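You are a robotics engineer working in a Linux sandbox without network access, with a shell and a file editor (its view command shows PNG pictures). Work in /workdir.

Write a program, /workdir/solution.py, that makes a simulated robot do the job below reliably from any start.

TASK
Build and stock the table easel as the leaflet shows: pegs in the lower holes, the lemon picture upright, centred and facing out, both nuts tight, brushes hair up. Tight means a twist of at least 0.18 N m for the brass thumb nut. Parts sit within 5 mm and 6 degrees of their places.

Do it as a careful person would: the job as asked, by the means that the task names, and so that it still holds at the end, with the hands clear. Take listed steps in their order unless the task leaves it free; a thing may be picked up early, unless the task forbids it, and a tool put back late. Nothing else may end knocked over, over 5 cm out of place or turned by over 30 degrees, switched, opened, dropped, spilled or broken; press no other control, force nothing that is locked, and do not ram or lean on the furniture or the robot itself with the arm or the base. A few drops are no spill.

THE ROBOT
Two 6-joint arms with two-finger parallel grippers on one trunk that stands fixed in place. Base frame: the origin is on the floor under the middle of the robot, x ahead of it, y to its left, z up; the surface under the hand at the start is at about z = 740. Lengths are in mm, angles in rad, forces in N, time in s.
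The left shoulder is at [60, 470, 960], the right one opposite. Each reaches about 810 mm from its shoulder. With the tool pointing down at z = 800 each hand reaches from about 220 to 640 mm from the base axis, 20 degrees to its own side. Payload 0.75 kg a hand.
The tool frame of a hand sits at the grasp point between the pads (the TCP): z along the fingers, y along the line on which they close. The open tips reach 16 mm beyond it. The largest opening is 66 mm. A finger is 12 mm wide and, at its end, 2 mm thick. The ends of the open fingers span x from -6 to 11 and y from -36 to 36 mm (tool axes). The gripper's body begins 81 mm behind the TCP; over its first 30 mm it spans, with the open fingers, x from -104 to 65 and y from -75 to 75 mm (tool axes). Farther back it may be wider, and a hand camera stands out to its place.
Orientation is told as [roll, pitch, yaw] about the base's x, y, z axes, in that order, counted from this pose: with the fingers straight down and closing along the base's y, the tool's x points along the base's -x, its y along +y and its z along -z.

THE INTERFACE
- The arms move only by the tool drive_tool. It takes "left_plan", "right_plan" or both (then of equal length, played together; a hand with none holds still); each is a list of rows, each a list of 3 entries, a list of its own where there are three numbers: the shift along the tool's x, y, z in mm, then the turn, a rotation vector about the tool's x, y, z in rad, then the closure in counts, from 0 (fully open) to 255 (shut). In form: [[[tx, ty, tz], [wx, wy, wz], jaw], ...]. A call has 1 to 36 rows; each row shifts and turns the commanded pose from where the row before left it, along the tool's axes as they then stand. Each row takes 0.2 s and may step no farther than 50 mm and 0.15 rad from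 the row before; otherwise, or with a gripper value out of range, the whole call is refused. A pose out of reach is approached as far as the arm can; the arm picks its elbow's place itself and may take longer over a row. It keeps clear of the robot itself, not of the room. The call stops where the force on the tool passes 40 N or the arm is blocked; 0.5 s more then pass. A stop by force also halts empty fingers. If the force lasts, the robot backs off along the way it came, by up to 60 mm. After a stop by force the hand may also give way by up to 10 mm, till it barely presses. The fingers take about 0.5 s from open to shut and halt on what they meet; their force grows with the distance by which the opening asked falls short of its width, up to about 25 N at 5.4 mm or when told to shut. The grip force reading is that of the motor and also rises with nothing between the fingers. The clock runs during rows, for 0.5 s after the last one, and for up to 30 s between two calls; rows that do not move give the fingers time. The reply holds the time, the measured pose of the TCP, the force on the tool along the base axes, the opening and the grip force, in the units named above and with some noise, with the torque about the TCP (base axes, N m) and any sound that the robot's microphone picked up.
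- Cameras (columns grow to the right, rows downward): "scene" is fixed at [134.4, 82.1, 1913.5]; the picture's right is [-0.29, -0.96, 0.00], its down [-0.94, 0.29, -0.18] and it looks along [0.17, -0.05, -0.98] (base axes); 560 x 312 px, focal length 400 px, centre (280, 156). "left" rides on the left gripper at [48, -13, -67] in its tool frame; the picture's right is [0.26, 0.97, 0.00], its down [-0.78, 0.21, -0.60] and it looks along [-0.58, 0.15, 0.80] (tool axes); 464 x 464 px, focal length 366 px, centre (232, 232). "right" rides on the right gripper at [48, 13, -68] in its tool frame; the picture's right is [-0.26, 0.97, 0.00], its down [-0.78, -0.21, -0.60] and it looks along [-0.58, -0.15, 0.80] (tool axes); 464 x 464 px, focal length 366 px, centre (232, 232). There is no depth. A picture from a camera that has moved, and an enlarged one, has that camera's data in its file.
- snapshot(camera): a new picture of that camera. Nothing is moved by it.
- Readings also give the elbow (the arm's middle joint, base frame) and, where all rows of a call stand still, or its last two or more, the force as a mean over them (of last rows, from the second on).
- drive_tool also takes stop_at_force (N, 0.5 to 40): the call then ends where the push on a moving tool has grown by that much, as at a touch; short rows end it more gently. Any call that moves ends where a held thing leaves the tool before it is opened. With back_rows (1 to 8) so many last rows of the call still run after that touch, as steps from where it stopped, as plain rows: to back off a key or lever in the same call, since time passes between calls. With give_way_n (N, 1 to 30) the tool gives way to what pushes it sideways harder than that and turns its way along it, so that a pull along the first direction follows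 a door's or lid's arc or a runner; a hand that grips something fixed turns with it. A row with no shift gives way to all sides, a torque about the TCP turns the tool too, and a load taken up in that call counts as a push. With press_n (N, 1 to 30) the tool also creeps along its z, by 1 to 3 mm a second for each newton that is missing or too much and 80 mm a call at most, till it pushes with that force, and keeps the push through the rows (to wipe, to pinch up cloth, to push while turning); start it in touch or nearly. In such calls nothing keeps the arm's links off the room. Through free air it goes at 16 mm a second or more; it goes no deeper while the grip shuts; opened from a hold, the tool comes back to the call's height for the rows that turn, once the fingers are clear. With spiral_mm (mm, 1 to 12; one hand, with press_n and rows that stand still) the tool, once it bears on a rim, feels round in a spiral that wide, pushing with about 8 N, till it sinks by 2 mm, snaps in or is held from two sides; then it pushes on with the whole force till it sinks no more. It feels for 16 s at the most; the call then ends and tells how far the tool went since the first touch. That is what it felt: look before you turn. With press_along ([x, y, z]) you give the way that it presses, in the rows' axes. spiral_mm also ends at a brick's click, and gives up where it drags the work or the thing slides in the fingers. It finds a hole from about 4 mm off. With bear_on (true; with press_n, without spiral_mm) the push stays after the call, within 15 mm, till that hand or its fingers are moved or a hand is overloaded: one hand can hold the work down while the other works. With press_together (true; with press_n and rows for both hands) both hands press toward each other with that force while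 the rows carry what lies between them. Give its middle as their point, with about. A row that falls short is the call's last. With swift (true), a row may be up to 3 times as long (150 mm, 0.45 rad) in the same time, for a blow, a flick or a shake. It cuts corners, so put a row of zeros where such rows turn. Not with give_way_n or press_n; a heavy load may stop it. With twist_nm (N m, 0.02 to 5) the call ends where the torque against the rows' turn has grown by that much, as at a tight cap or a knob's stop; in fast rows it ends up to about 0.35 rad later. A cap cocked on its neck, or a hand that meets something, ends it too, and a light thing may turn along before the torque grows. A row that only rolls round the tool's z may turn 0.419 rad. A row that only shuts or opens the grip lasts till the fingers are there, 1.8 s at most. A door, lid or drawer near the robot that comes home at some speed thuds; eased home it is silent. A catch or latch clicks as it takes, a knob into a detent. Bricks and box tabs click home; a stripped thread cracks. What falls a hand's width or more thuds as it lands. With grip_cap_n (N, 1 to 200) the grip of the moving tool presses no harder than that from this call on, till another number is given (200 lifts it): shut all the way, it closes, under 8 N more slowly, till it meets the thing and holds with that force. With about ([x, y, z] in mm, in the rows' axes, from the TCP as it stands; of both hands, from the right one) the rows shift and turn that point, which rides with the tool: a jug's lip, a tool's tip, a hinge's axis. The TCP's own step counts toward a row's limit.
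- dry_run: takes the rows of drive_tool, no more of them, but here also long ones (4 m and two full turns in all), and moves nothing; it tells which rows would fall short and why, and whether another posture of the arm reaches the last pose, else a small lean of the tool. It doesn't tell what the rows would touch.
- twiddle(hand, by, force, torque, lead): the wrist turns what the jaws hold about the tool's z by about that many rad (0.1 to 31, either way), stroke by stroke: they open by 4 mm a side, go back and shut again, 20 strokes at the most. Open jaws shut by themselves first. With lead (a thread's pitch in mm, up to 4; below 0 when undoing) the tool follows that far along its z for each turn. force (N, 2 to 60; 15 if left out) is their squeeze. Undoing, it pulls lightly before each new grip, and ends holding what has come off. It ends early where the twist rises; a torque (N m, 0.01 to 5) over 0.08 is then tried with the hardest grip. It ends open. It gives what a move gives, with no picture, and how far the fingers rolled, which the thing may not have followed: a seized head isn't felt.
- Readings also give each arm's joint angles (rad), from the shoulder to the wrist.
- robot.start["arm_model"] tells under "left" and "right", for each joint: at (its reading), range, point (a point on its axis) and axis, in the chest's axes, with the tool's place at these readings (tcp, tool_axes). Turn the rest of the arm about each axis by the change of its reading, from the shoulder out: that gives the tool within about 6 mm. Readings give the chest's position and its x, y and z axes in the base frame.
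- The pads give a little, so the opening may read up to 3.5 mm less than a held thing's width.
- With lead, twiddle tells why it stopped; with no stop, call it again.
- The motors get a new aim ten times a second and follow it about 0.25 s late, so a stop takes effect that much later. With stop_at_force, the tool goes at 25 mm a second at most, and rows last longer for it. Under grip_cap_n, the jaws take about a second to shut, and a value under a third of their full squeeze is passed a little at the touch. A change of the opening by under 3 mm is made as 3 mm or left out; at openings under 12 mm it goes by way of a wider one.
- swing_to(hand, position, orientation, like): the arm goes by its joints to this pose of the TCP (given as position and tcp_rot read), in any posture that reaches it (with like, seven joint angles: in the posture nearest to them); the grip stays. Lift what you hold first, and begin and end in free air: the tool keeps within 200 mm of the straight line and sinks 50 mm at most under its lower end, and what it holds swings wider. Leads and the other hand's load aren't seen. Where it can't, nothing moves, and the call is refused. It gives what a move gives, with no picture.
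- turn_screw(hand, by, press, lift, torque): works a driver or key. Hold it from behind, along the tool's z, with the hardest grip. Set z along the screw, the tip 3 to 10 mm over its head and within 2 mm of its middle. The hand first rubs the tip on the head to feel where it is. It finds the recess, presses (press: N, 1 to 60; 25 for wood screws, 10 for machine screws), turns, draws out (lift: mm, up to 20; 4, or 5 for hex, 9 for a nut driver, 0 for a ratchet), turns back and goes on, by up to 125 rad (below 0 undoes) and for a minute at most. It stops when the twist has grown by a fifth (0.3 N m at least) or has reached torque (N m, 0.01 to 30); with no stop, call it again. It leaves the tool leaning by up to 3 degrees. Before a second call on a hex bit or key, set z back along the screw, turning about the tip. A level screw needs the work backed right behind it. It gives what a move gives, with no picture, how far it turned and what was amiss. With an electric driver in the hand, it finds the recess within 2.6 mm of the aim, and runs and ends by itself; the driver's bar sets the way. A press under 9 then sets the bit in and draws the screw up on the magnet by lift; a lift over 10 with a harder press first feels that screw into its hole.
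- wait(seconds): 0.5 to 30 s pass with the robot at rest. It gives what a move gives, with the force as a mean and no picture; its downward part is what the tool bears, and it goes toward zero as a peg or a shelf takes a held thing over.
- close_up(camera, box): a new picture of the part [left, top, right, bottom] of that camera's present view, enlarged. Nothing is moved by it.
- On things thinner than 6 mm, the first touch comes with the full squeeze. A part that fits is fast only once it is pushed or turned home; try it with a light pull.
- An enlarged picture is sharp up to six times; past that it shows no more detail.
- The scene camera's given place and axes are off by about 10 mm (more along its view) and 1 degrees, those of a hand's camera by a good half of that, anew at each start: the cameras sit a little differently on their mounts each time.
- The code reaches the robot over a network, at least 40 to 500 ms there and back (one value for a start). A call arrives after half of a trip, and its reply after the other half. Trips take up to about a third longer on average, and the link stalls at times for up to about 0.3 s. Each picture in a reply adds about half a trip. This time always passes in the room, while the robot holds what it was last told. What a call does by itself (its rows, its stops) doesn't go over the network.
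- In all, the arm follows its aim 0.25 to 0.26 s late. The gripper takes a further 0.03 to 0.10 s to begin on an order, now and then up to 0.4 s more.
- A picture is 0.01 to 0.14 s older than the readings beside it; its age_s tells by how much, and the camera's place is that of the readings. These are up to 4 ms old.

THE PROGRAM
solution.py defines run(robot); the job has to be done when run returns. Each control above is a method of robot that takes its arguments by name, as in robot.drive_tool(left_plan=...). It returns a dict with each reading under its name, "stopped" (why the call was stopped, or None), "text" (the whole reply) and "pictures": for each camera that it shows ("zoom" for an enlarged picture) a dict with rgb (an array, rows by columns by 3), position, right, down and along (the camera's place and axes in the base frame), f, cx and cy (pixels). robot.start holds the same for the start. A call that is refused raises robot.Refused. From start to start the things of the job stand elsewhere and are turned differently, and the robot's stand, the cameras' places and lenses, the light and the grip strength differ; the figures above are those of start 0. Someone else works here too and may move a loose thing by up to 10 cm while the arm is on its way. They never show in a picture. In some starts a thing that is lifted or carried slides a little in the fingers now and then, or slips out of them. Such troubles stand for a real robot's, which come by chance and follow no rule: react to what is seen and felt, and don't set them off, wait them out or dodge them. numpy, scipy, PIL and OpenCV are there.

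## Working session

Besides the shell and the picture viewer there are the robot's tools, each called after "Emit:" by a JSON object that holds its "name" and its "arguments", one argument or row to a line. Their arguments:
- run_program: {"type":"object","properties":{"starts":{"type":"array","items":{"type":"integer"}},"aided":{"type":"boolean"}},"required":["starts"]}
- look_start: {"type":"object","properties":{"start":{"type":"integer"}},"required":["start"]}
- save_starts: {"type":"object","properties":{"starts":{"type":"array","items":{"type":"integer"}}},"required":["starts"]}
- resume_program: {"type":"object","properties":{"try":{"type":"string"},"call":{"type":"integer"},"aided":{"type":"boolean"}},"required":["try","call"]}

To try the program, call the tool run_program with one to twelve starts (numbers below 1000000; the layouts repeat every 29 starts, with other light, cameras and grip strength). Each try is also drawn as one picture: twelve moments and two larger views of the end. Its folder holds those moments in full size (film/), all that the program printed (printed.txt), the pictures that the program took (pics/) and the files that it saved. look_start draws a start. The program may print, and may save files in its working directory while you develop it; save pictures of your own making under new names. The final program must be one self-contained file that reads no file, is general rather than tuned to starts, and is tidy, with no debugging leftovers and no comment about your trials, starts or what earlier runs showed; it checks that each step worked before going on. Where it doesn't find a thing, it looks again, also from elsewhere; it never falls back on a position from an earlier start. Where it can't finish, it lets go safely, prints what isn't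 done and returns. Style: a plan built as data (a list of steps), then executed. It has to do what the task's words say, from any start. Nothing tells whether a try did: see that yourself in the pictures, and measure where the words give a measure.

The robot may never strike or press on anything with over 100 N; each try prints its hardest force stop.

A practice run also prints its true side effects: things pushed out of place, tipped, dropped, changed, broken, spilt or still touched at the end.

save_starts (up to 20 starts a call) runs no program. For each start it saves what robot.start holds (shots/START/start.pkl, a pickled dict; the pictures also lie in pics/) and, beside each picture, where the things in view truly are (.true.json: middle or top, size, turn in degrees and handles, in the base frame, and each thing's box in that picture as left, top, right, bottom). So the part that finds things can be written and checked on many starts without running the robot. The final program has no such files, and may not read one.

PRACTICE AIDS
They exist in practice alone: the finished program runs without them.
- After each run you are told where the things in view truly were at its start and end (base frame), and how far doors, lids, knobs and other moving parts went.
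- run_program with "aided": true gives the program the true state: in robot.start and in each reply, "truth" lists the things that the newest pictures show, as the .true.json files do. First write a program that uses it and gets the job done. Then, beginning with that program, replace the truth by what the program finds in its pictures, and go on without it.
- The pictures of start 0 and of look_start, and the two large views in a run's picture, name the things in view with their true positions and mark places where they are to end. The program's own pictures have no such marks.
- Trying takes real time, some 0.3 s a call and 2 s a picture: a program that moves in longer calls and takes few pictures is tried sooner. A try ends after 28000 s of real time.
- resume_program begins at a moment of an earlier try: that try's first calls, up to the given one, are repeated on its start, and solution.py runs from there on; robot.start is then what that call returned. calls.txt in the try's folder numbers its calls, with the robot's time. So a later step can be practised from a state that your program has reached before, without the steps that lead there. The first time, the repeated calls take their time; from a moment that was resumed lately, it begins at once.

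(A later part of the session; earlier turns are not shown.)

Emit:
{"name": "run_program", "arguments": {
  "starts": [47,49,51,55,57,43,76,78,80,84,86,72],
  "aided": true
}}

```text
start 47: the program ran to its end; ended at 1267 s after 533 calls; force stops 0; side effects: ez nut is still touched; picture: runs/043_start47/film.png
truly, at the start (base frame, mm): easel upright middle [416.0, 372.0, 747.0], turned -86.0 degrees; ledge peg middle [593.0, -43.0, 763.0], turned 7.0 degrees; easel upright middle [394.0, 426.0, 747.0], turned -89.0 degrees; ledge peg middle [317.0, -348.0, 763.0], turned -37.0 degrees; canvas ledge middle [372.0, 627.0, 750.0], turned -41.0 degrees; small lemon canvas middle [543.0, -179.0, 811.0], turned -96.0 degrees; canvas clamp middle [362.0, -97.0, 750.0], turned -12.0 degrees; easel head rail middle [362.0, 502.0, 747.0], turned -177.0 degrees; teal water cup middle [349.0, -291.0, 768.0], turned -8.0 degrees; little yellow pot middle [322.0, -206.0, 760.0], turned 60.0 degrees; little green pot middle [270.0, 232.0, 760.0], turned -97.0 degrees; short red brush middle [440.0, -313.0, 819.0], turned -87.0 degrees; short blue brush middle [438.0, -273.0, 819.0], turned -87.0 degrees; brass thumb nut middle [290.0, -8.0, 748.0], turned 161.0 degrees; brass thumb nut middle [322.0, 47.0, 748.0], turned -32.0 degrees; peg holder middle [437.0, -253.0, 752.0], turned -87.0 degrees
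truly, at the end (base frame, mm): easel upright middle [491.0, 269.0, 889.0], turned -92.0 degrees; easel upright middle [487.0, 129.0, 889.0], turned -92.0 degrees; canvas ledge middle [372.0, 627.0, 750.0], turned -41.0 degrees; small lemon canvas middle [532.0, -403.0, 805.0], turned -171.0 degrees; canvas clamp middle [362.0, -97.0, 750.0], turned -12.0 degrees; easel head rail middle [509.0, 200.0, 998.0], turned -92.0 degrees; teal water cup middle [349.0, -291.0, 768.0], turned -8.0 degrees; little yellow pot middle [322.0, -206.0, 760.0], turned 60.0 degrees; little green pot middle [270.0, 232.0, 760.0], turned -97.0 degrees; short red brush middle [440.0, -313.0, 819.0], turned -87.0 degrees; short blue brush middle [438.0, -273.0, 819.0], turned -87.0 degrees; brass thumb nut middle [514.0, 269.0, 1018.0], turned -155.0 degrees; brass thumb nut middle [509.0, 129.0, 1013.0], turned -54.0 degrees; leaflet middle [721.0, 358.0, 873.0], turned -88.0 degrees; easel base middle [459.0, 150.0, 767.0], turned -92.0 degrees
GROUP N 4
CRASH TimeoutError('watchdog')

start 49: the program ran to its end; ended at 1248 s after 524 calls; force stops 0; side effects: ez nut is still touched; picture: runs/043_start49/film.png
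truly, at the start (base frame, mm): easel upright middle [449.0, 380.0, 747.0], turned -96.0 degrees; ledge peg middle [369.0, -152.0, 763.0], turned 85.0 degrees; easel upright middle [414.0, 446.0, 747.0], turned -91.0 degrees; ledge peg middle [359.0, -193.0, 763.0], turned 102.0 degrees; canvas ledge middle [482.0, 630.0, 750.0], turned 122.0 degrees; small lemon canvas middle [677.0, -66.0, 811.0], turned -63.0 degrees; canvas clamp middle [453.0, -83.0, 750.0], turned 3.0 degrees; easel head rail middle [450.0, 492.0, 747.0], turned -1.0 degrees; teal water cup middle [372.0, 32.0, 768.0], turned 173.0 degrees; little yellow pot middle [323.0, 169.0, 760.0], turned -67.0 degrees; little green pot middle [348.0, -280.0, 760.0], turned -27.0 degrees; short red brush middle [452.0, -287.0, 819.0], turned -96.0 degrees; short blue brush middle [456.0, -247.0, 819.0], turned -96.0 degrees; brass thumb nut middle [266.0, 12.0, 748.0], turned 60.0 degrees; brass thumb nut middle [586.0, -197.0, 748.0], turned -137.0 degrees; easel base middle [514.0, 150.0, 767.0], turned -90.0 degrees
truly, at the end (base frame, mm): easel upright middle [540.0, 129.0, 889.0], turned -91.0 degrees; ledge peg middle [369.0, -152.0, 763.0], turned 85.0 degrees; easel upright middle [542.0, 270.0, 889.0], turned -91.0 degrees; ledge peg middle [359.0, -193.0, 763.0], turned 102.0 degrees; canvas ledge middle [482.0, 630.0, 750.0], turned 122.0 degrees; small lemon canvas middle [677.0, -66.0, 811.0], turned -63.0 degrees; canvas clamp middle [453.0, -83.0, 750.0], turned 3.0 degrees; easel head rail middle [561.0, 200.0, 998.0], turned 89.0 degrees; teal water cup middle [372.0, 32.0, 768.0], turned 173.0 degrees; little yellow pot middle [323.0, 169.0, 760.0], turned -67.0 degrees; little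 green pot middle [348.0, -280.0, 760.0], turned -27.0 degrees; short red brush middle [452.0, -287.0, 819.0], turned -96.0 degrees; short blue brush middle [456.0, -247.0, 819.0], turned -96.0 degrees; brass thumb nut middle [561.0, 129.0, 1013.0], turned 97.0 degrees; brass thumb nut middle [566.0, 271.0, 1019.0], turned 173.0 degrees; leaflet middle [754.0, 417.0, 873.0], turned -95.0 degrees
GROUP N 2
CRASH TimeoutError('watchdog')

start 51: the program ran to its end; ended at 1070 s after 517 calls; force stops 0; side effects: none; picture: runs/043_start51/film.png
truly, at the start (base frame, mm): easel upright middle [502.0, 411.0, 747.0], turned -92.0 degrees; ledge peg middle [410.0, 110.0, 763.0], turned -10.0 degrees; easel upright middle [447.0, 464.0, 747.0], turned -95.0 degrees; ledge peg middle [412.0, -88.0, 763.0], turned -67.0 degrees; canvas ledge middle [551.0, 692.0, 750.0], turned -118.0 degrees; small lemon canvas middle [686.0, -21.0, 811.0], turned -119.0 degrees; canvas clamp middle [407.0, -35.0, 750.0], turned 2.0 degrees; easel head rail middle [505.0, 537.0, 747.0], turned 0.0 degrees; teal water cup middle [381.0, -241.0, 768.0], turned -5.0 degrees; little yellow pot middle [379.0, -333.0, 760.0], turned -24.0 degrees; little green pot middle [312.0, 147.0, 760.0], turned -87.0 degrees; short red brush middle [469.0, -225.0, 819.0], turned -90.0 degrees; short blue brush middle [469.0, -185.0, 819.0], turned -90.0 degrees; brass thumb nut middle [628.0, -139.0, 748.0], turned 25.0 degrees; brass thumb nut middle [302.0, -231.0, 748.0], turned 148.0 degrees; peg holder middle [469.0, -165.0, 752.0], turned -90.0 degrees
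truly, at the end (base frame, mm): easel upright middle [542.0, 320.0, 889.0], turned -90.0 degrees; ledge peg middle [514.0, 180.0, 816.0], turned -90.0 degrees; easel upright middle [541.0, 182.0, 889.0], turned -90.0 degrees; ledge peg middle [453.0, 314.0, 765.0], turned 98.0 degrees; canvas ledge middle [520.0, 251.0, 823.0], turned -89.0 degrees; small lemon canvas middle [686.0, -21.0, 811.0], turned -119.0 degrees; canvas clamp middle [407.0, -35.0, 750.0], turned 2.0 degrees; easel head rail middle [505.0, 537.0, 747.0], turned 0.0 degrees; teal water cup middle [381.0, -241.0, 768.0], turned -5.0 degrees; little yellow pot middle [379.0, -333.0, 760.0], turned -24.0 degrees; little green pot middle [312.0, 147.0, 760.0], turned -87.0 degrees; short red brush middle [469.0, -225.0, 819.0], turned -90.0 degrees; short blue brush middle [469.0, -185.0, 819.0], turned -90.0 degrees; brass thumb nut middle [302.0, -231.0, 748.0], turned 148.0 degrees
GROUP P 4
peg 2: the peg 2 is not seen on the easel
peg 2: the peg 2 is not seen on the easel
peg 2: the peg 2 is not seen on the easel
peg 2: the peg 2 is not seen on the easel
peg 2: the peg 2 is not seen on the easel
peg 2: the peg 2 is not seen on the easel
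peg 2: the peg 2 is not seen on the easel
peg 2: the peg 2 is not seen on the easel
peg 2: the peg 2 is not seen on the easel
GAVE UP peg 2: given up

start 55: the program ran to its end; ended at 1248 s after 649 calls; force stops 0; side effects: none; picture: runs/043_start55/film.png
truly, at the start (base frame, mm): easel upright middle [490.0, 327.0, 747.0], turned -88.0 degrees; ledge peg middle [449.0, 40.0, 763.0], turned 48.0 degrees; easel upright middle [494.0, 401.0, 747.0], turned -80.0 degrees; canvas ledge middle [448.0, 500.0, 750.0], turned 171.0 degrees; small lemon canvas middle [695.0, -191.0, 811.0], turned -116.0 degrees; canvas clamp middle [476.0, -134.0, 750.0], turned 3.0 degrees; easel head rail middle [381.0, 178.0, 747.0], turned 52.0 degrees; teal water cup middle [520.0, -440.0, 768.0], turned 169.0 degrees; little yellow pot middle [438.0, -341.0, 760.0], turned 114.0 degrees; little green pot middle [390.0, -256.0, 760.0], turned 82.0 degrees; short red brush middle [508.0, -330.0, 819.0], turned -95.0 degrees; short blue brush middle [512.0, -290.0, 819.0], turned -95.0 degrees; brass thumb nut middle [340.0, -157.0, 748.0], turned 39.0 degrees; brass thumb nut middle [373.0, -414.0, 748.0], turned 133.0 degrees; peg holder middle [514.0, -270.0, 752.0], turned -95.0 degrees; easel base middle [564.0, 100.0, 767.0], turned -90.0 degrees
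truly, at the end (base frame, mm): easel upright middle [591.0, 83.0, 889.0], turned -90.0 degrees; ledge peg middle [489.0, 221.0, 765.0], turned -90.0 degrees; easel upright middle [592.0, 220.0, 889.0], turned -90.0 degrees; ledge peg middle [565.0, 80.0, 816.0], turned 94.0 degrees; canvas ledge middle [570.0, 151.0, 823.0], turned -89.0 degrees; small lemon canvas middle [695.0, -191.0, 811.0], turned -116.0 degrees; canvas clamp middle [476.0, -134.0, 750.0], turned 3.0 degrees; easel head rail middle [381.0, 178.0, 747.0], turned 52.0 degrees; teal water cup middle [520.0, -440.0, 768.0], turned 169.0 degrees; little yellow pot middle [438.0, -341.0, 760.0], turned 114.0 degrees; little green pot middle [390.0, -256.0, 760.0], turned 82.0 degrees; short red brush middle [508.0, -330.0, 819.0], turned -95.0 degrees; short blue brush middle [512.0, -290.0, 819.0], turned -95.0 degrees; brass thumb nut middle [340.0, -157.0, 748.0], turned 39.0 degrees; brass thumb nut middle [373.0, -414.0, 748.0], turned 133.0 degrees
GROUP P 1
peg 2: the peg 2 is not seen on the easel
peg 2: the peg 2 is not seen on the easel
peg 2: the peg 2 is not seen on the easel
peg 2: the peg 2 is not seen on the easel
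peg 2: the peg 2 is not seen on the easel
peg 2: the peg 2 is not seen on the easel
peg 2: the peg 2 is not seen on the easel
peg 2: the peg 2 is not seen on the easel
peg 2: the peg 2 is not seen on the easel
GAVE UP peg 2: given up

start 57: the program ran to its end; ended at 1339 s after 675 calls; force stops 0; side effects: none; picture: runs/043_start57/film.png
truly, at the start (base frame, mm): easel upright middle [502.0, 237.0, 747.0], turned -91.0 degrees; ledge peg middle [265.0, -292.0, 763.0], turned 93.0 degrees; easel upright middle [477.0, 287.0, 747.0], turned -88.0 degrees; ledge peg middle [671.0, -149.0, 763.0], turned -162.0 degrees; canvas ledge middle [543.0, 402.0, 750.0], turned -144.0 degrees; small lemon canvas middle [692.0, -336.0, 811.0], turned -95.0 degrees; canvas clamp middle [327.0, -10.0, 750.0], turned 112.0 degrees; easel head rail middle [343.0, 441.0, 747.0], turned -129.0 degrees; teal water cup middle [303.0, -459.0, 768.0], turned -101.0 degrees; little yellow pot middle [384.0, -323.0, 760.0], turned 103.0 degrees; little green pot middle [394.0, -535.0, 760.0], turned -93.0 degrees; short red brush middle [486.0, -422.0, 819.0], turned -89.0 degrees; short blue brush middle [485.0, -382.0, 819.0], turned -89.0 degrees; brass thumb nut middle [641.0, -98.0, 748.0], turned -69.0 degrees; brass thumb nut middle [389.0, -260.0, 748.0], turned -153.0 degrees; easel base middle [514.0, 0.0, 767.0], turned -90.0 degrees
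truly, at the end (base frame, mm): easel upright middle [541.0, 121.0, 889.0], turned -90.0 degrees; ledge peg middle [402.0, 41.0, 747.0], turned -169.0 degrees; easel upright middle [541.0, -17.0, 889.0], turned -90.0 degrees; canvas ledge middle [520.0, 51.0, 824.0], turned -89.0 degrees; small lemon canvas middle [692.0, -336.0, 811.0], turned -95.0 degrees; canvas clamp middle [327.0, -10.0, 750.0], turned 112.0 degrees; easel head rail middle [343.0, 441.0, 747.0], turned -129.0 degrees; teal water cup middle [303.0, -459.0, 768.0], turned -101.0 degrees; little yellow pot middle [384.0, -323.0, 760.0], turned 103.0 degrees; little green pot middle [394.0, -535.0, 760.0], turned -93.0 degrees; short red brush middle [486.0, -422.0, 819.0], turned -89.0 degrees; short blue brush middle [485.0, -382.0, 819.0], turned -89.0 degrees; brass thumb nut middle [394.0, 9.0, 748.0], turned -58.0 degrees; brass thumb nut middle [389.0, -260.0, 748.0], turned -153.0 degrees; easel base middle [514.0, 0.0, 767.0], turned -90.0 degrees; leaflet middle [775.0, 312.0, 873.0], turned -89.0 degrees
GROUP P 0
peg 2: the peg 2 is not seen on the easel
peg 2: the peg 2 is not seen on the easel
peg 2: the peg 2 is not seen on the easel
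peg 2: the peg 2 is not seen on the easel
peg 2: the peg 2 is not seen on the easel
CRASH TimeoutError('watchdog')

start 43: the program ran to its end; ended at 1320 s after 656 calls; force stops 0; side effects: none; picture: runs/043_start43/film.png
truly, at the start (base frame, mm): easel upright middle [446.0, 373.0, 747.0], turned -88.0 degrees; ledge peg middle [627.0, -170.0, 763.0], turned -45.0 degrees; easel upright middle [398.0, 418.0, 747.0], turned -92.0 degrees; canvas ledge middle [385.0, 620.0, 750.0], turned 157.0 degrees; small lemon canvas middle [694.0, -109.0, 811.0], turned -82.0 degrees; canvas clamp middle [362.0, 93.0, 750.0], turned -69.0 degrees; easel head rail middle [451.0, 491.0, 747.0], turned 160.0 degrees; teal water cup middle [361.0, -286.0, 768.0], turned 35.0 degrees; little yellow pot middle [329.0, -63.0, 760.0], turned -61.0 degrees; little green pot middle [342.0, -404.0, 760.0], turned 180.0 degrees; short red brush middle [473.0, -268.0, 819.0], turned -87.0 degrees; short blue brush middle [471.0, -228.0, 819.0], turned -87.0 degrees; brass thumb nut middle [380.0, -148.0, 748.0], turned 108.0 degrees; brass thumb nut middle [640.0, -349.0, 748.0], turned -88.0 degrees; peg holder middle [470.0, -208.0, 752.0], turned -87.0 degrees; easel base middle [514.0, 150.0, 767.0], turned -90.0 degrees
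truly, at the end (base frame, mm): easel upright middle [542.0, 130.0, 889.0], turned -90.0 degrees; easel upright middle [541.0, 268.0, 889.0], turned -90.0 degrees; canvas ledge middle [520.0, 199.0, 824.0], turned -91.0 degrees; small lemon canvas middle [694.0, -109.0, 811.0], turned -82.0 degrees; canvas clamp middle [362.0, 93.0, 750.0], turned -69.0 degrees; easel head rail middle [451.0, 491.0, 747.0], turned 160.0 degrees; teal water cup middle [361.0, -286.0, 768.0], turned 35.0 degrees; little yellow pot middle [329.0, -63.0, 760.0], turned -61.0 degrees; little green pot middle [342.0, -404.0, 760.0], turned 180.0 degrees; short red brush middle [473.0, -268.0, 819.0], turned -87.0 degrees; short blue brush middle [471.0, -228.0, 819.0], turned -87.0 degrees; brass thumb nut middle [380.0, -148.0, 748.0], turned 108.0 degrees; brass thumb nut middle [640.0, -349.0, 748.0], turned -88.0 degrees; easel base middle [514.0, 150.0, 767.0], turned -90.0 degrees; leaflet middle [724.0, 402.0, 873.0], turned -92.0 degrees; peg holder middle [470.0, -208.0, 752.0], turned -87.0 degrees
GROUP P 2
peg 1: the peg 1 is not seen on the easel
peg 1: the peg 1 is not seen on the easel
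peg 1: the peg 1 is not seen on the easel
peg 1: the peg 1 is not seen on the easel
peg 1: the peg 1 is not seen on the easel
peg 1: the peg 1 is not seen on the easel
CRASH TimeoutError('watchdog')

start 76: the program ran to its end; ended at 1435 s after 666 calls; force stops 0; side effects: none; picture: runs/043_start76/film.png
truly, at the start (base frame, mm): easel upright middle [416.0, 372.0, 747.0], turned -86.0 degrees; ledge peg middle [593.0, -43.0, 763.0], turned 7.0 degrees; easel upright middle [394.0, 426.0, 747.0], turned -89.0 degrees; ledge peg middle [317.0, -348.0, 763.0], turned -37.0 degrees; canvas ledge middle [372.0, 627.0, 750.0], turned -41.0 degrees; small lemon canvas middle [543.0, -179.0, 811.0], turned -96.0 degrees; canvas clamp middle [362.0, -97.0, 750.0], turned -12.0 degrees; easel head rail middle [362.0, 502.0, 747.0], turned -177.0 degrees; teal water cup middle [349.0, -291.0, 768.0], turned -8.0 degrees; little yellow pot middle [322.0, -206.0, 760.0], turned 60.0 degrees; little green pot middle [270.0, 232.0, 760.0], turned -97.0 degrees; short red brush middle [440.0, -313.0, 819.0], turned -87.0 degrees; short blue brush middle [438.0, -273.0, 819.0], turned -87.0 degrees; brass thumb nut middle [290.0, -8.0, 748.0], turned 161.0 degrees; brass thumb nut middle [322.0, 47.0, 748.0], turned -32.0 degrees; peg holder middle [437.0, -253.0, 752.0], turned -87.0 degrees
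truly, at the end (base frame, mm): easel upright middle [492.0, 130.0, 889.0], turned -90.0 degrees; ledge peg middle [466.0, 130.0, 816.0], turned 94.0 degrees; easel upright middle [493.0, 270.0, 889.0], turned -90.0 degrees; ledge peg middle [463.0, 270.0, 816.0], turned -59.0 degrees; canvas ledge middle [473.0, 200.0, 832.0], turned -90.0 degrees; small lemon canvas middle [543.0, -179.0, 811.0], turned -96.0 degrees; canvas clamp middle [362.0, -97.0, 750.0], turned -12.0 degrees; easel head rail middle [362.0, 502.0, 747.0], turned -177.0 degrees; teal water cup middle [349.0, -291.0, 768.0], turned -8.0 degrees; little yellow pot middle [322.0, -206.0, 760.0], turned 60.0 degrees; little green pot middle [276.0, 178.0, 755.0], turned -150.0 degrees; short red brush middle [440.0, -313.0, 819.0], turned -87.0 degrees; short blue brush middle [438.0, -273.0, 819.0], turned -87.0 degrees; brass thumb nut middle [290.0, -8.0, 748.0], turned 161.0 degrees; brass thumb nut middle [322.0, 47.0, 748.0], turned -32.0 degrees; easel base middle [465.0, 150.0, 767.0], turned -90.0 degrees
GROUP P 5
CRASH TimeoutError('watchdog')

start 78: the program ran to its end; ended at 1237 s after 503 calls; force stops 0; side effects: ez nut is still touched; picture: runs/043_start78/film.png
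truly, at the start (base frame, mm): easel upright middle [449.0, 380.0, 747.0], turned -96.0 degrees; ledge peg middle [369.0, -152.0, 763.0], turned 85.0 degrees; easel upright middle [414.0, 446.0, 747.0], turned -91.0 degrees; ledge peg middle [359.0, -193.0, 763.0], turned 102.0 degrees; canvas ledge middle [482.0, 630.0, 750.0], turned 122.0 degrees; small lemon canvas middle [677.0, -66.0, 811.0], turned -63.0 degrees; canvas clamp middle [453.0, -83.0, 750.0], turned 3.0 degrees; easel head rail middle [450.0, 492.0, 747.0], turned -1.0 degrees; teal water cup middle [372.0, 32.0, 768.0], turned 173.0 degrees; little yellow pot middle [323.0, 169.0, 760.0], turned -67.0 degrees; little green pot middle [348.0, -280.0, 760.0], turned -27.0 degrees; short red brush middle [452.0, -287.0, 819.0], turned -96.0 degrees; short blue brush middle [456.0, -247.0, 819.0], turned -96.0 degrees; brass thumb nut middle [266.0, 12.0, 748.0], turned 60.0 degrees; brass thumb nut middle [586.0, -197.0, 748.0], turned -137.0 degrees; easel base middle [514.0, 150.0, 767.0], turned -90.0 degrees
truly, at the end (base frame, mm): easel upright middle [540.0, 270.0, 889.0], turned -90.0 degrees; ledge peg middle [369.0, -152.0, 763.0], turned 85.0 degrees; easel upright middle [538.0, 130.0, 889.0], turned -92.0 degrees; ledge peg middle [359.0, -193.0, 763.0], turned 102.0 degrees; canvas ledge middle [482.0, 630.0, 750.0], turned 122.0 degrees; small lemon canvas middle [677.0, -66.0, 811.0], turned -63.0 degrees; canvas clamp middle [453.0, -83.0, 750.0], turned 3.0 degrees; easel head rail middle [557.0, 200.0, 999.0], turned 88.0 degrees; teal water cup middle [372.0, 32.0, 768.0], turned 173.0 degrees; little yellow pot middle [323.0, 169.0, 760.0], turned -67.0 degrees; little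 green pot middle [348.0, -280.0, 760.0], turned -27.0 degrees; short red brush middle [452.0, -287.0, 819.0], turned -96.0 degrees; short blue brush middle [456.0, -247.0, 819.0], turned -96.0 degrees; brass thumb nut middle [556.0, 131.0, 1014.0], turned 111.0 degrees; brass thumb nut middle [586.0, -197.0, 748.0], turned -137.0 degrees; easel base middle [514.0, 150.0, 767.0], turned -90.0 degrees
GROUP N 5
upright 2: the upright 2 does not go in
CRASH TimeoutError('watchdog')

start 80: the program ran to its end; ended at 1293 s after 573 calls; force stops 0; side effects: ez nut is still touched; picture: runs/043_start80/film.png
truly, at the start (base frame, mm): easel upright middle [502.0, 411.0, 747.0], turned -92.0 degrees; ledge peg middle [410.0, 110.0, 763.0], turned -10.0 degrees; easel upright middle [447.0, 464.0, 747.0], turned -95.0 degrees; ledge peg middle [412.0, -88.0, 763.0], turned -67.0 degrees; canvas ledge middle [551.0, 692.0, 750.0], turned -118.0 degrees; small lemon canvas middle [686.0, -21.0, 811.0], turned -119.0 degrees; canvas clamp middle [407.0, -35.0, 750.0], turned 2.0 degrees; easel head rail middle [505.0, 537.0, 747.0], turned 0.0 degrees; teal water cup middle [381.0, -241.0, 768.0], turned -5.0 degrees; little yellow pot middle [379.0, -333.0, 760.0], turned -24.0 degrees; little green pot middle [312.0, 147.0, 760.0], turned -87.0 degrees; short red brush middle [469.0, -225.0, 819.0], turned -90.0 degrees; short blue brush middle [469.0, -185.0, 819.0], turned -90.0 degrees; brass thumb nut middle [628.0, -139.0, 748.0], turned 25.0 degrees; brass thumb nut middle [302.0, -231.0, 748.0], turned 148.0 degrees; peg holder middle [469.0, -165.0, 752.0], turned -90.0 degrees
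truly, at the end (base frame, mm): easel upright middle [542.0, 320.0, 889.0], turned -90.0 degrees; easel upright middle [541.0, 180.0, 889.0], turned -90.0 degrees; ledge peg middle [412.0, -88.0, 763.0], turned -67.0 degrees; canvas ledge middle [551.0, 692.0, 750.0], turned -118.0 degrees; small lemon canvas middle [686.0, -21.0, 811.0], turned -119.0 degrees; canvas clamp middle [407.0, -35.0, 750.0], turned 2.0 degrees; easel head rail middle [562.0, 250.0, 998.0], turned -90.0 degrees; teal water cup middle [381.0, -241.0, 768.0], turned -5.0 degrees; little yellow pot middle [379.0, -333.0, 760.0], turned -24.0 degrees; little green pot middle [312.0, 147.0, 760.0], turned -87.0 degrees; short red brush middle [469.0, -225.0, 819.0], turned -90.0 degrees; short blue brush middle [469.0, -185.0, 819.0], turned -90.0 degrees; brass thumb nut middle [564.0, 180.0, 1013.0], turned 49.0 degrees; brass thumb nut middle [566.0, 321.0, 1018.0], turned -142.0 degrees; easel base middle [514.0, 200.0, 767.0], turned -90.0 degrees; leaflet middle [770.0, 555.0, 873.0], turned -84.0 degrees
GROUP N 1
nut 1: the nut 1 is not where it was
CRASH TimeoutError('watchdog')

start 84: the program ran to its end; ended at 1329 s after 655 calls; force stops 0; side effects: none; picture: runs/043_start84/film.png
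truly, at the start (base frame, mm): easel upright middle [490.0, 327.0, 747.0], turned -88.0 degrees; ledge peg middle [449.0, 40.0, 763.0], turned 48.0 degrees; easel upright middle [494.0, 401.0, 747.0], turned -80.0 degrees; ledge peg middle [346.0, -285.0, 763.0], turned -7.0 degrees; canvas ledge middle [448.0, 500.0, 750.0], turned 171.0 degrees; small lemon canvas middle [695.0, -191.0, 811.0], turned -116.0 degrees; canvas clamp middle [476.0, -134.0, 750.0], turned 3.0 degrees; easel head rail middle [381.0, 178.0, 747.0], turned 52.0 degrees; teal water cup middle [520.0, -440.0, 768.0], turned 169.0 degrees; little yellow pot middle [438.0, -341.0, 760.0], turned 114.0 degrees; little green pot middle [390.0, -256.0, 760.0], turned 82.0 degrees; short red brush middle [508.0, -330.0, 819.0], turned -95.0 degrees; short blue brush middle [512.0, -290.0, 819.0], turned -95.0 degrees; brass thumb nut middle [340.0, -157.0, 748.0], turned 39.0 degrees; brass thumb nut middle [373.0, -414.0, 748.0], turned 133.0 degrees; peg holder middle [514.0, -270.0, 752.0], turned -95.0 degrees
truly, at the end (base frame, mm): easel upright middle [592.0, 80.0, 889.0], turned -90.0 degrees; ledge peg middle [568.0, 220.0, 816.0], turned -89.0 degrees; easel upright middle [593.0, 220.0, 889.0], turned -90.0 degrees; ledge peg middle [562.0, 80.0, 816.0], turned 99.0 degrees; canvas ledge middle [573.0, 150.0, 832.0], turned -91.0 degrees; small lemon canvas middle [695.0, -191.0, 811.0], turned -116.0 degrees; canvas clamp middle [476.0, -134.0, 750.0], turned 3.0 degrees; easel head rail middle [381.0, 178.0, 747.0], turned 52.0 degrees; teal water cup middle [520.0, -440.0, 768.0], turned 169.0 degrees; little yellow pot middle [438.0, -341.0, 760.0], turned 114.0 degrees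; little green pot middle [390.0, -256.0, 760.0], turned 82.0 degrees; short red brush middle [508.0, -330.0, 819.0], turned -95.0 degrees; short blue brush middle [512.0, -290.0, 819.0], turned -95.0 degrees; brass thumb nut middle [340.0, -157.0, 748.0], turned 39.0 degrees; brass thumb nut middle [373.0, -414.0, 748.0], turned 133.0 degrees
GROUP P 3
upright 2: the upright 2 does not go in

start 86: the program ran to its end; ended at 1342 s after 530 calls; force stops 0; side effects: none; picture: runs/043_start86/film.png
truly, at the start (base frame, mm): easel upright middle [502.0, 237.0, 747.0], turned -91.0 degrees; easel upright middle [477.0, 287.0, 747.0], turned -88.0 degrees; ledge peg middle [671.0, -149.0, 763.0], turned -162.0 degrees; canvas ledge middle [543.0, 402.0, 750.0], turned -144.0 degrees; small lemon canvas middle [692.0, -336.0, 811.0], turned -95.0 degrees; canvas clamp middle [327.0, -10.0, 750.0], turned 112.0 degrees; easel head rail middle [343.0, 441.0, 747.0], turned -129.0 degrees; teal water cup middle [303.0, -459.0, 768.0], turned -101.0 degrees; little yellow pot middle [384.0, -323.0, 760.0], turned 103.0 degrees; little green pot middle [394.0, -535.0, 760.0], turned -93.0 degrees; short red brush middle [486.0, -422.0, 819.0], turned -89.0 degrees; short blue brush middle [485.0, -382.0, 819.0], turned -89.0 degrees; brass thumb nut middle [641.0, -98.0, 748.0], turned -69.0 degrees; brass thumb nut middle [389.0, -260.0, 748.0], turned -153.0 degrees; easel base middle [514.0, 0.0, 767.0], turned -90.0 degrees; peg holder middle [484.0, -362.0, 752.0], turned -89.0 degrees
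truly, at the end (base frame, mm): easel upright middle [542.0, -20.0, 889.0], turned -90.0 degrees; easel upright middle [542.0, 121.0, 889.0], turned -90.0 degrees; ledge peg middle [671.0, -149.0, 763.0], turned -162.0 degrees; canvas ledge middle [543.0, 402.0, 750.0], turned -144.0 degrees; small lemon canvas middle [692.0, -336.0, 811.0], turned -95.0 degrees; canvas clamp middle [355.0, -95.0, 750.0], turned 115.0 degrees; easel head rail middle [562.0, 50.0, 998.0], turned -90.0 degrees; teal water cup middle [303.0, -459.0, 768.0], turned -101.0 degrees; little yellow pot middle [384.0, -323.0, 760.0], turned 103.0 degrees; little green pot middle [394.0, -535.0, 760.0], turned -93.0 degrees; short red brush middle [486.0, -422.0, 819.0], turned -89.0 degrees; short blue brush middle [485.0, -382.0, 819.0], turned -89.0 degrees; brass thumb nut middle [402.0, 17.0, 748.0], turned -57.0 degrees; brass thumb nut middle [564.0, -21.0, 1015.0], turned -31.0 degrees; easel base middle [514.0, 0.0, 767.0], turned -90.0 degrees; canvas holder middle [692.0, -336.0, 752.0], turned -95.0 degrees
GROUP N 3
CRASH TimeoutError('watchdog')

start 72: the program ran to its end; ended at 1259 s after 455 calls; force stops 0; side effects: ez nut is still touched; picture: runs/043_start72/film.png
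truly, at the start (base frame, mm): easel upright middle [446.0, 373.0, 747.0], turned -88.0 degrees; ledge peg middle [627.0, -170.0, 763.0], turned -45.0 degrees; easel upright middle [398.0, 418.0, 747.0], turned -91.0 degrees; canvas ledge middle [385.0, 620.0, 750.0], turned 157.0 degrees; small lemon canvas middle [694.0, -108.0, 811.0], turned -82.0 degrees; canvas clamp middle [362.0, 93.0, 750.0], turned -69.0 degrees; easel head rail middle [451.0, 491.0, 747.0], turned 160.0 degrees; teal water cup middle [361.0, -286.0, 768.0], turned 35.0 degrees; little yellow pot middle [329.0, -62.0, 760.0], turned -61.0 degrees; little green pot middle [342.0, -404.0, 760.0], turned 180.0 degrees; short red brush middle [473.0, -268.0, 819.0], turned -87.0 degrees; short blue brush middle [471.0, -228.0, 819.0], turned -87.0 degrees; brass thumb nut middle [380.0, -148.0, 748.0], turned 108.0 degrees; brass thumb nut middle [640.0, -349.0, 748.0], turned -88.0 degrees; peg holder middle [470.0, -208.0, 752.0], turned -87.0 degrees; easel base middle [514.0, 150.0, 767.0], turned -90.0 degrees
truly, at the end (base frame, mm): easel upright middle [540.0, 130.0, 889.0], turned -92.0 degrees; easel upright middle [542.0, 270.0, 889.0], turned -90.0 degrees; canvas ledge middle [385.0, 620.0, 750.0], turned 157.0 degrees; small lemon canvas middle [694.0, -108.0, 811.0], turned -82.0 degrees; canvas clamp middle [362.0, 93.0, 750.0], turned -69.0 degrees; easel head rail middle [560.0, 200.0, 999.0], turned 88.0 degrees; teal water cup middle [361.0, -286.0, 768.0], turned 35.0 degrees; little yellow pot middle [329.0, -62.0, 760.0], turned -61.0 degrees; little green pot middle [342.0, -404.0, 760.0], turned 180.0 degrees; short red brush middle [473.0, -268.0, 819.0],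 turned -87.0 degrees; short blue brush middle [471.0, -228.0, 819.0], turned -87.0 degrees; brass thumb nut middle [380.0, -148.0, 748.0], turned 108.0 degrees; brass thumb nut middle [560.0, 130.0, 1014.0], turned 45.0 degrees; easel base middle [514.0, 150.0, 767.0], turned -90.0 degrees; leaflet middle [723.0, 403.0, 873.0], turned -92.0 degrees; canvas holder middle [694.0, -108.0, 752.0], turned -82.0 degrees
GROUP N 0
CRASH TimeoutError('watchdog')
```

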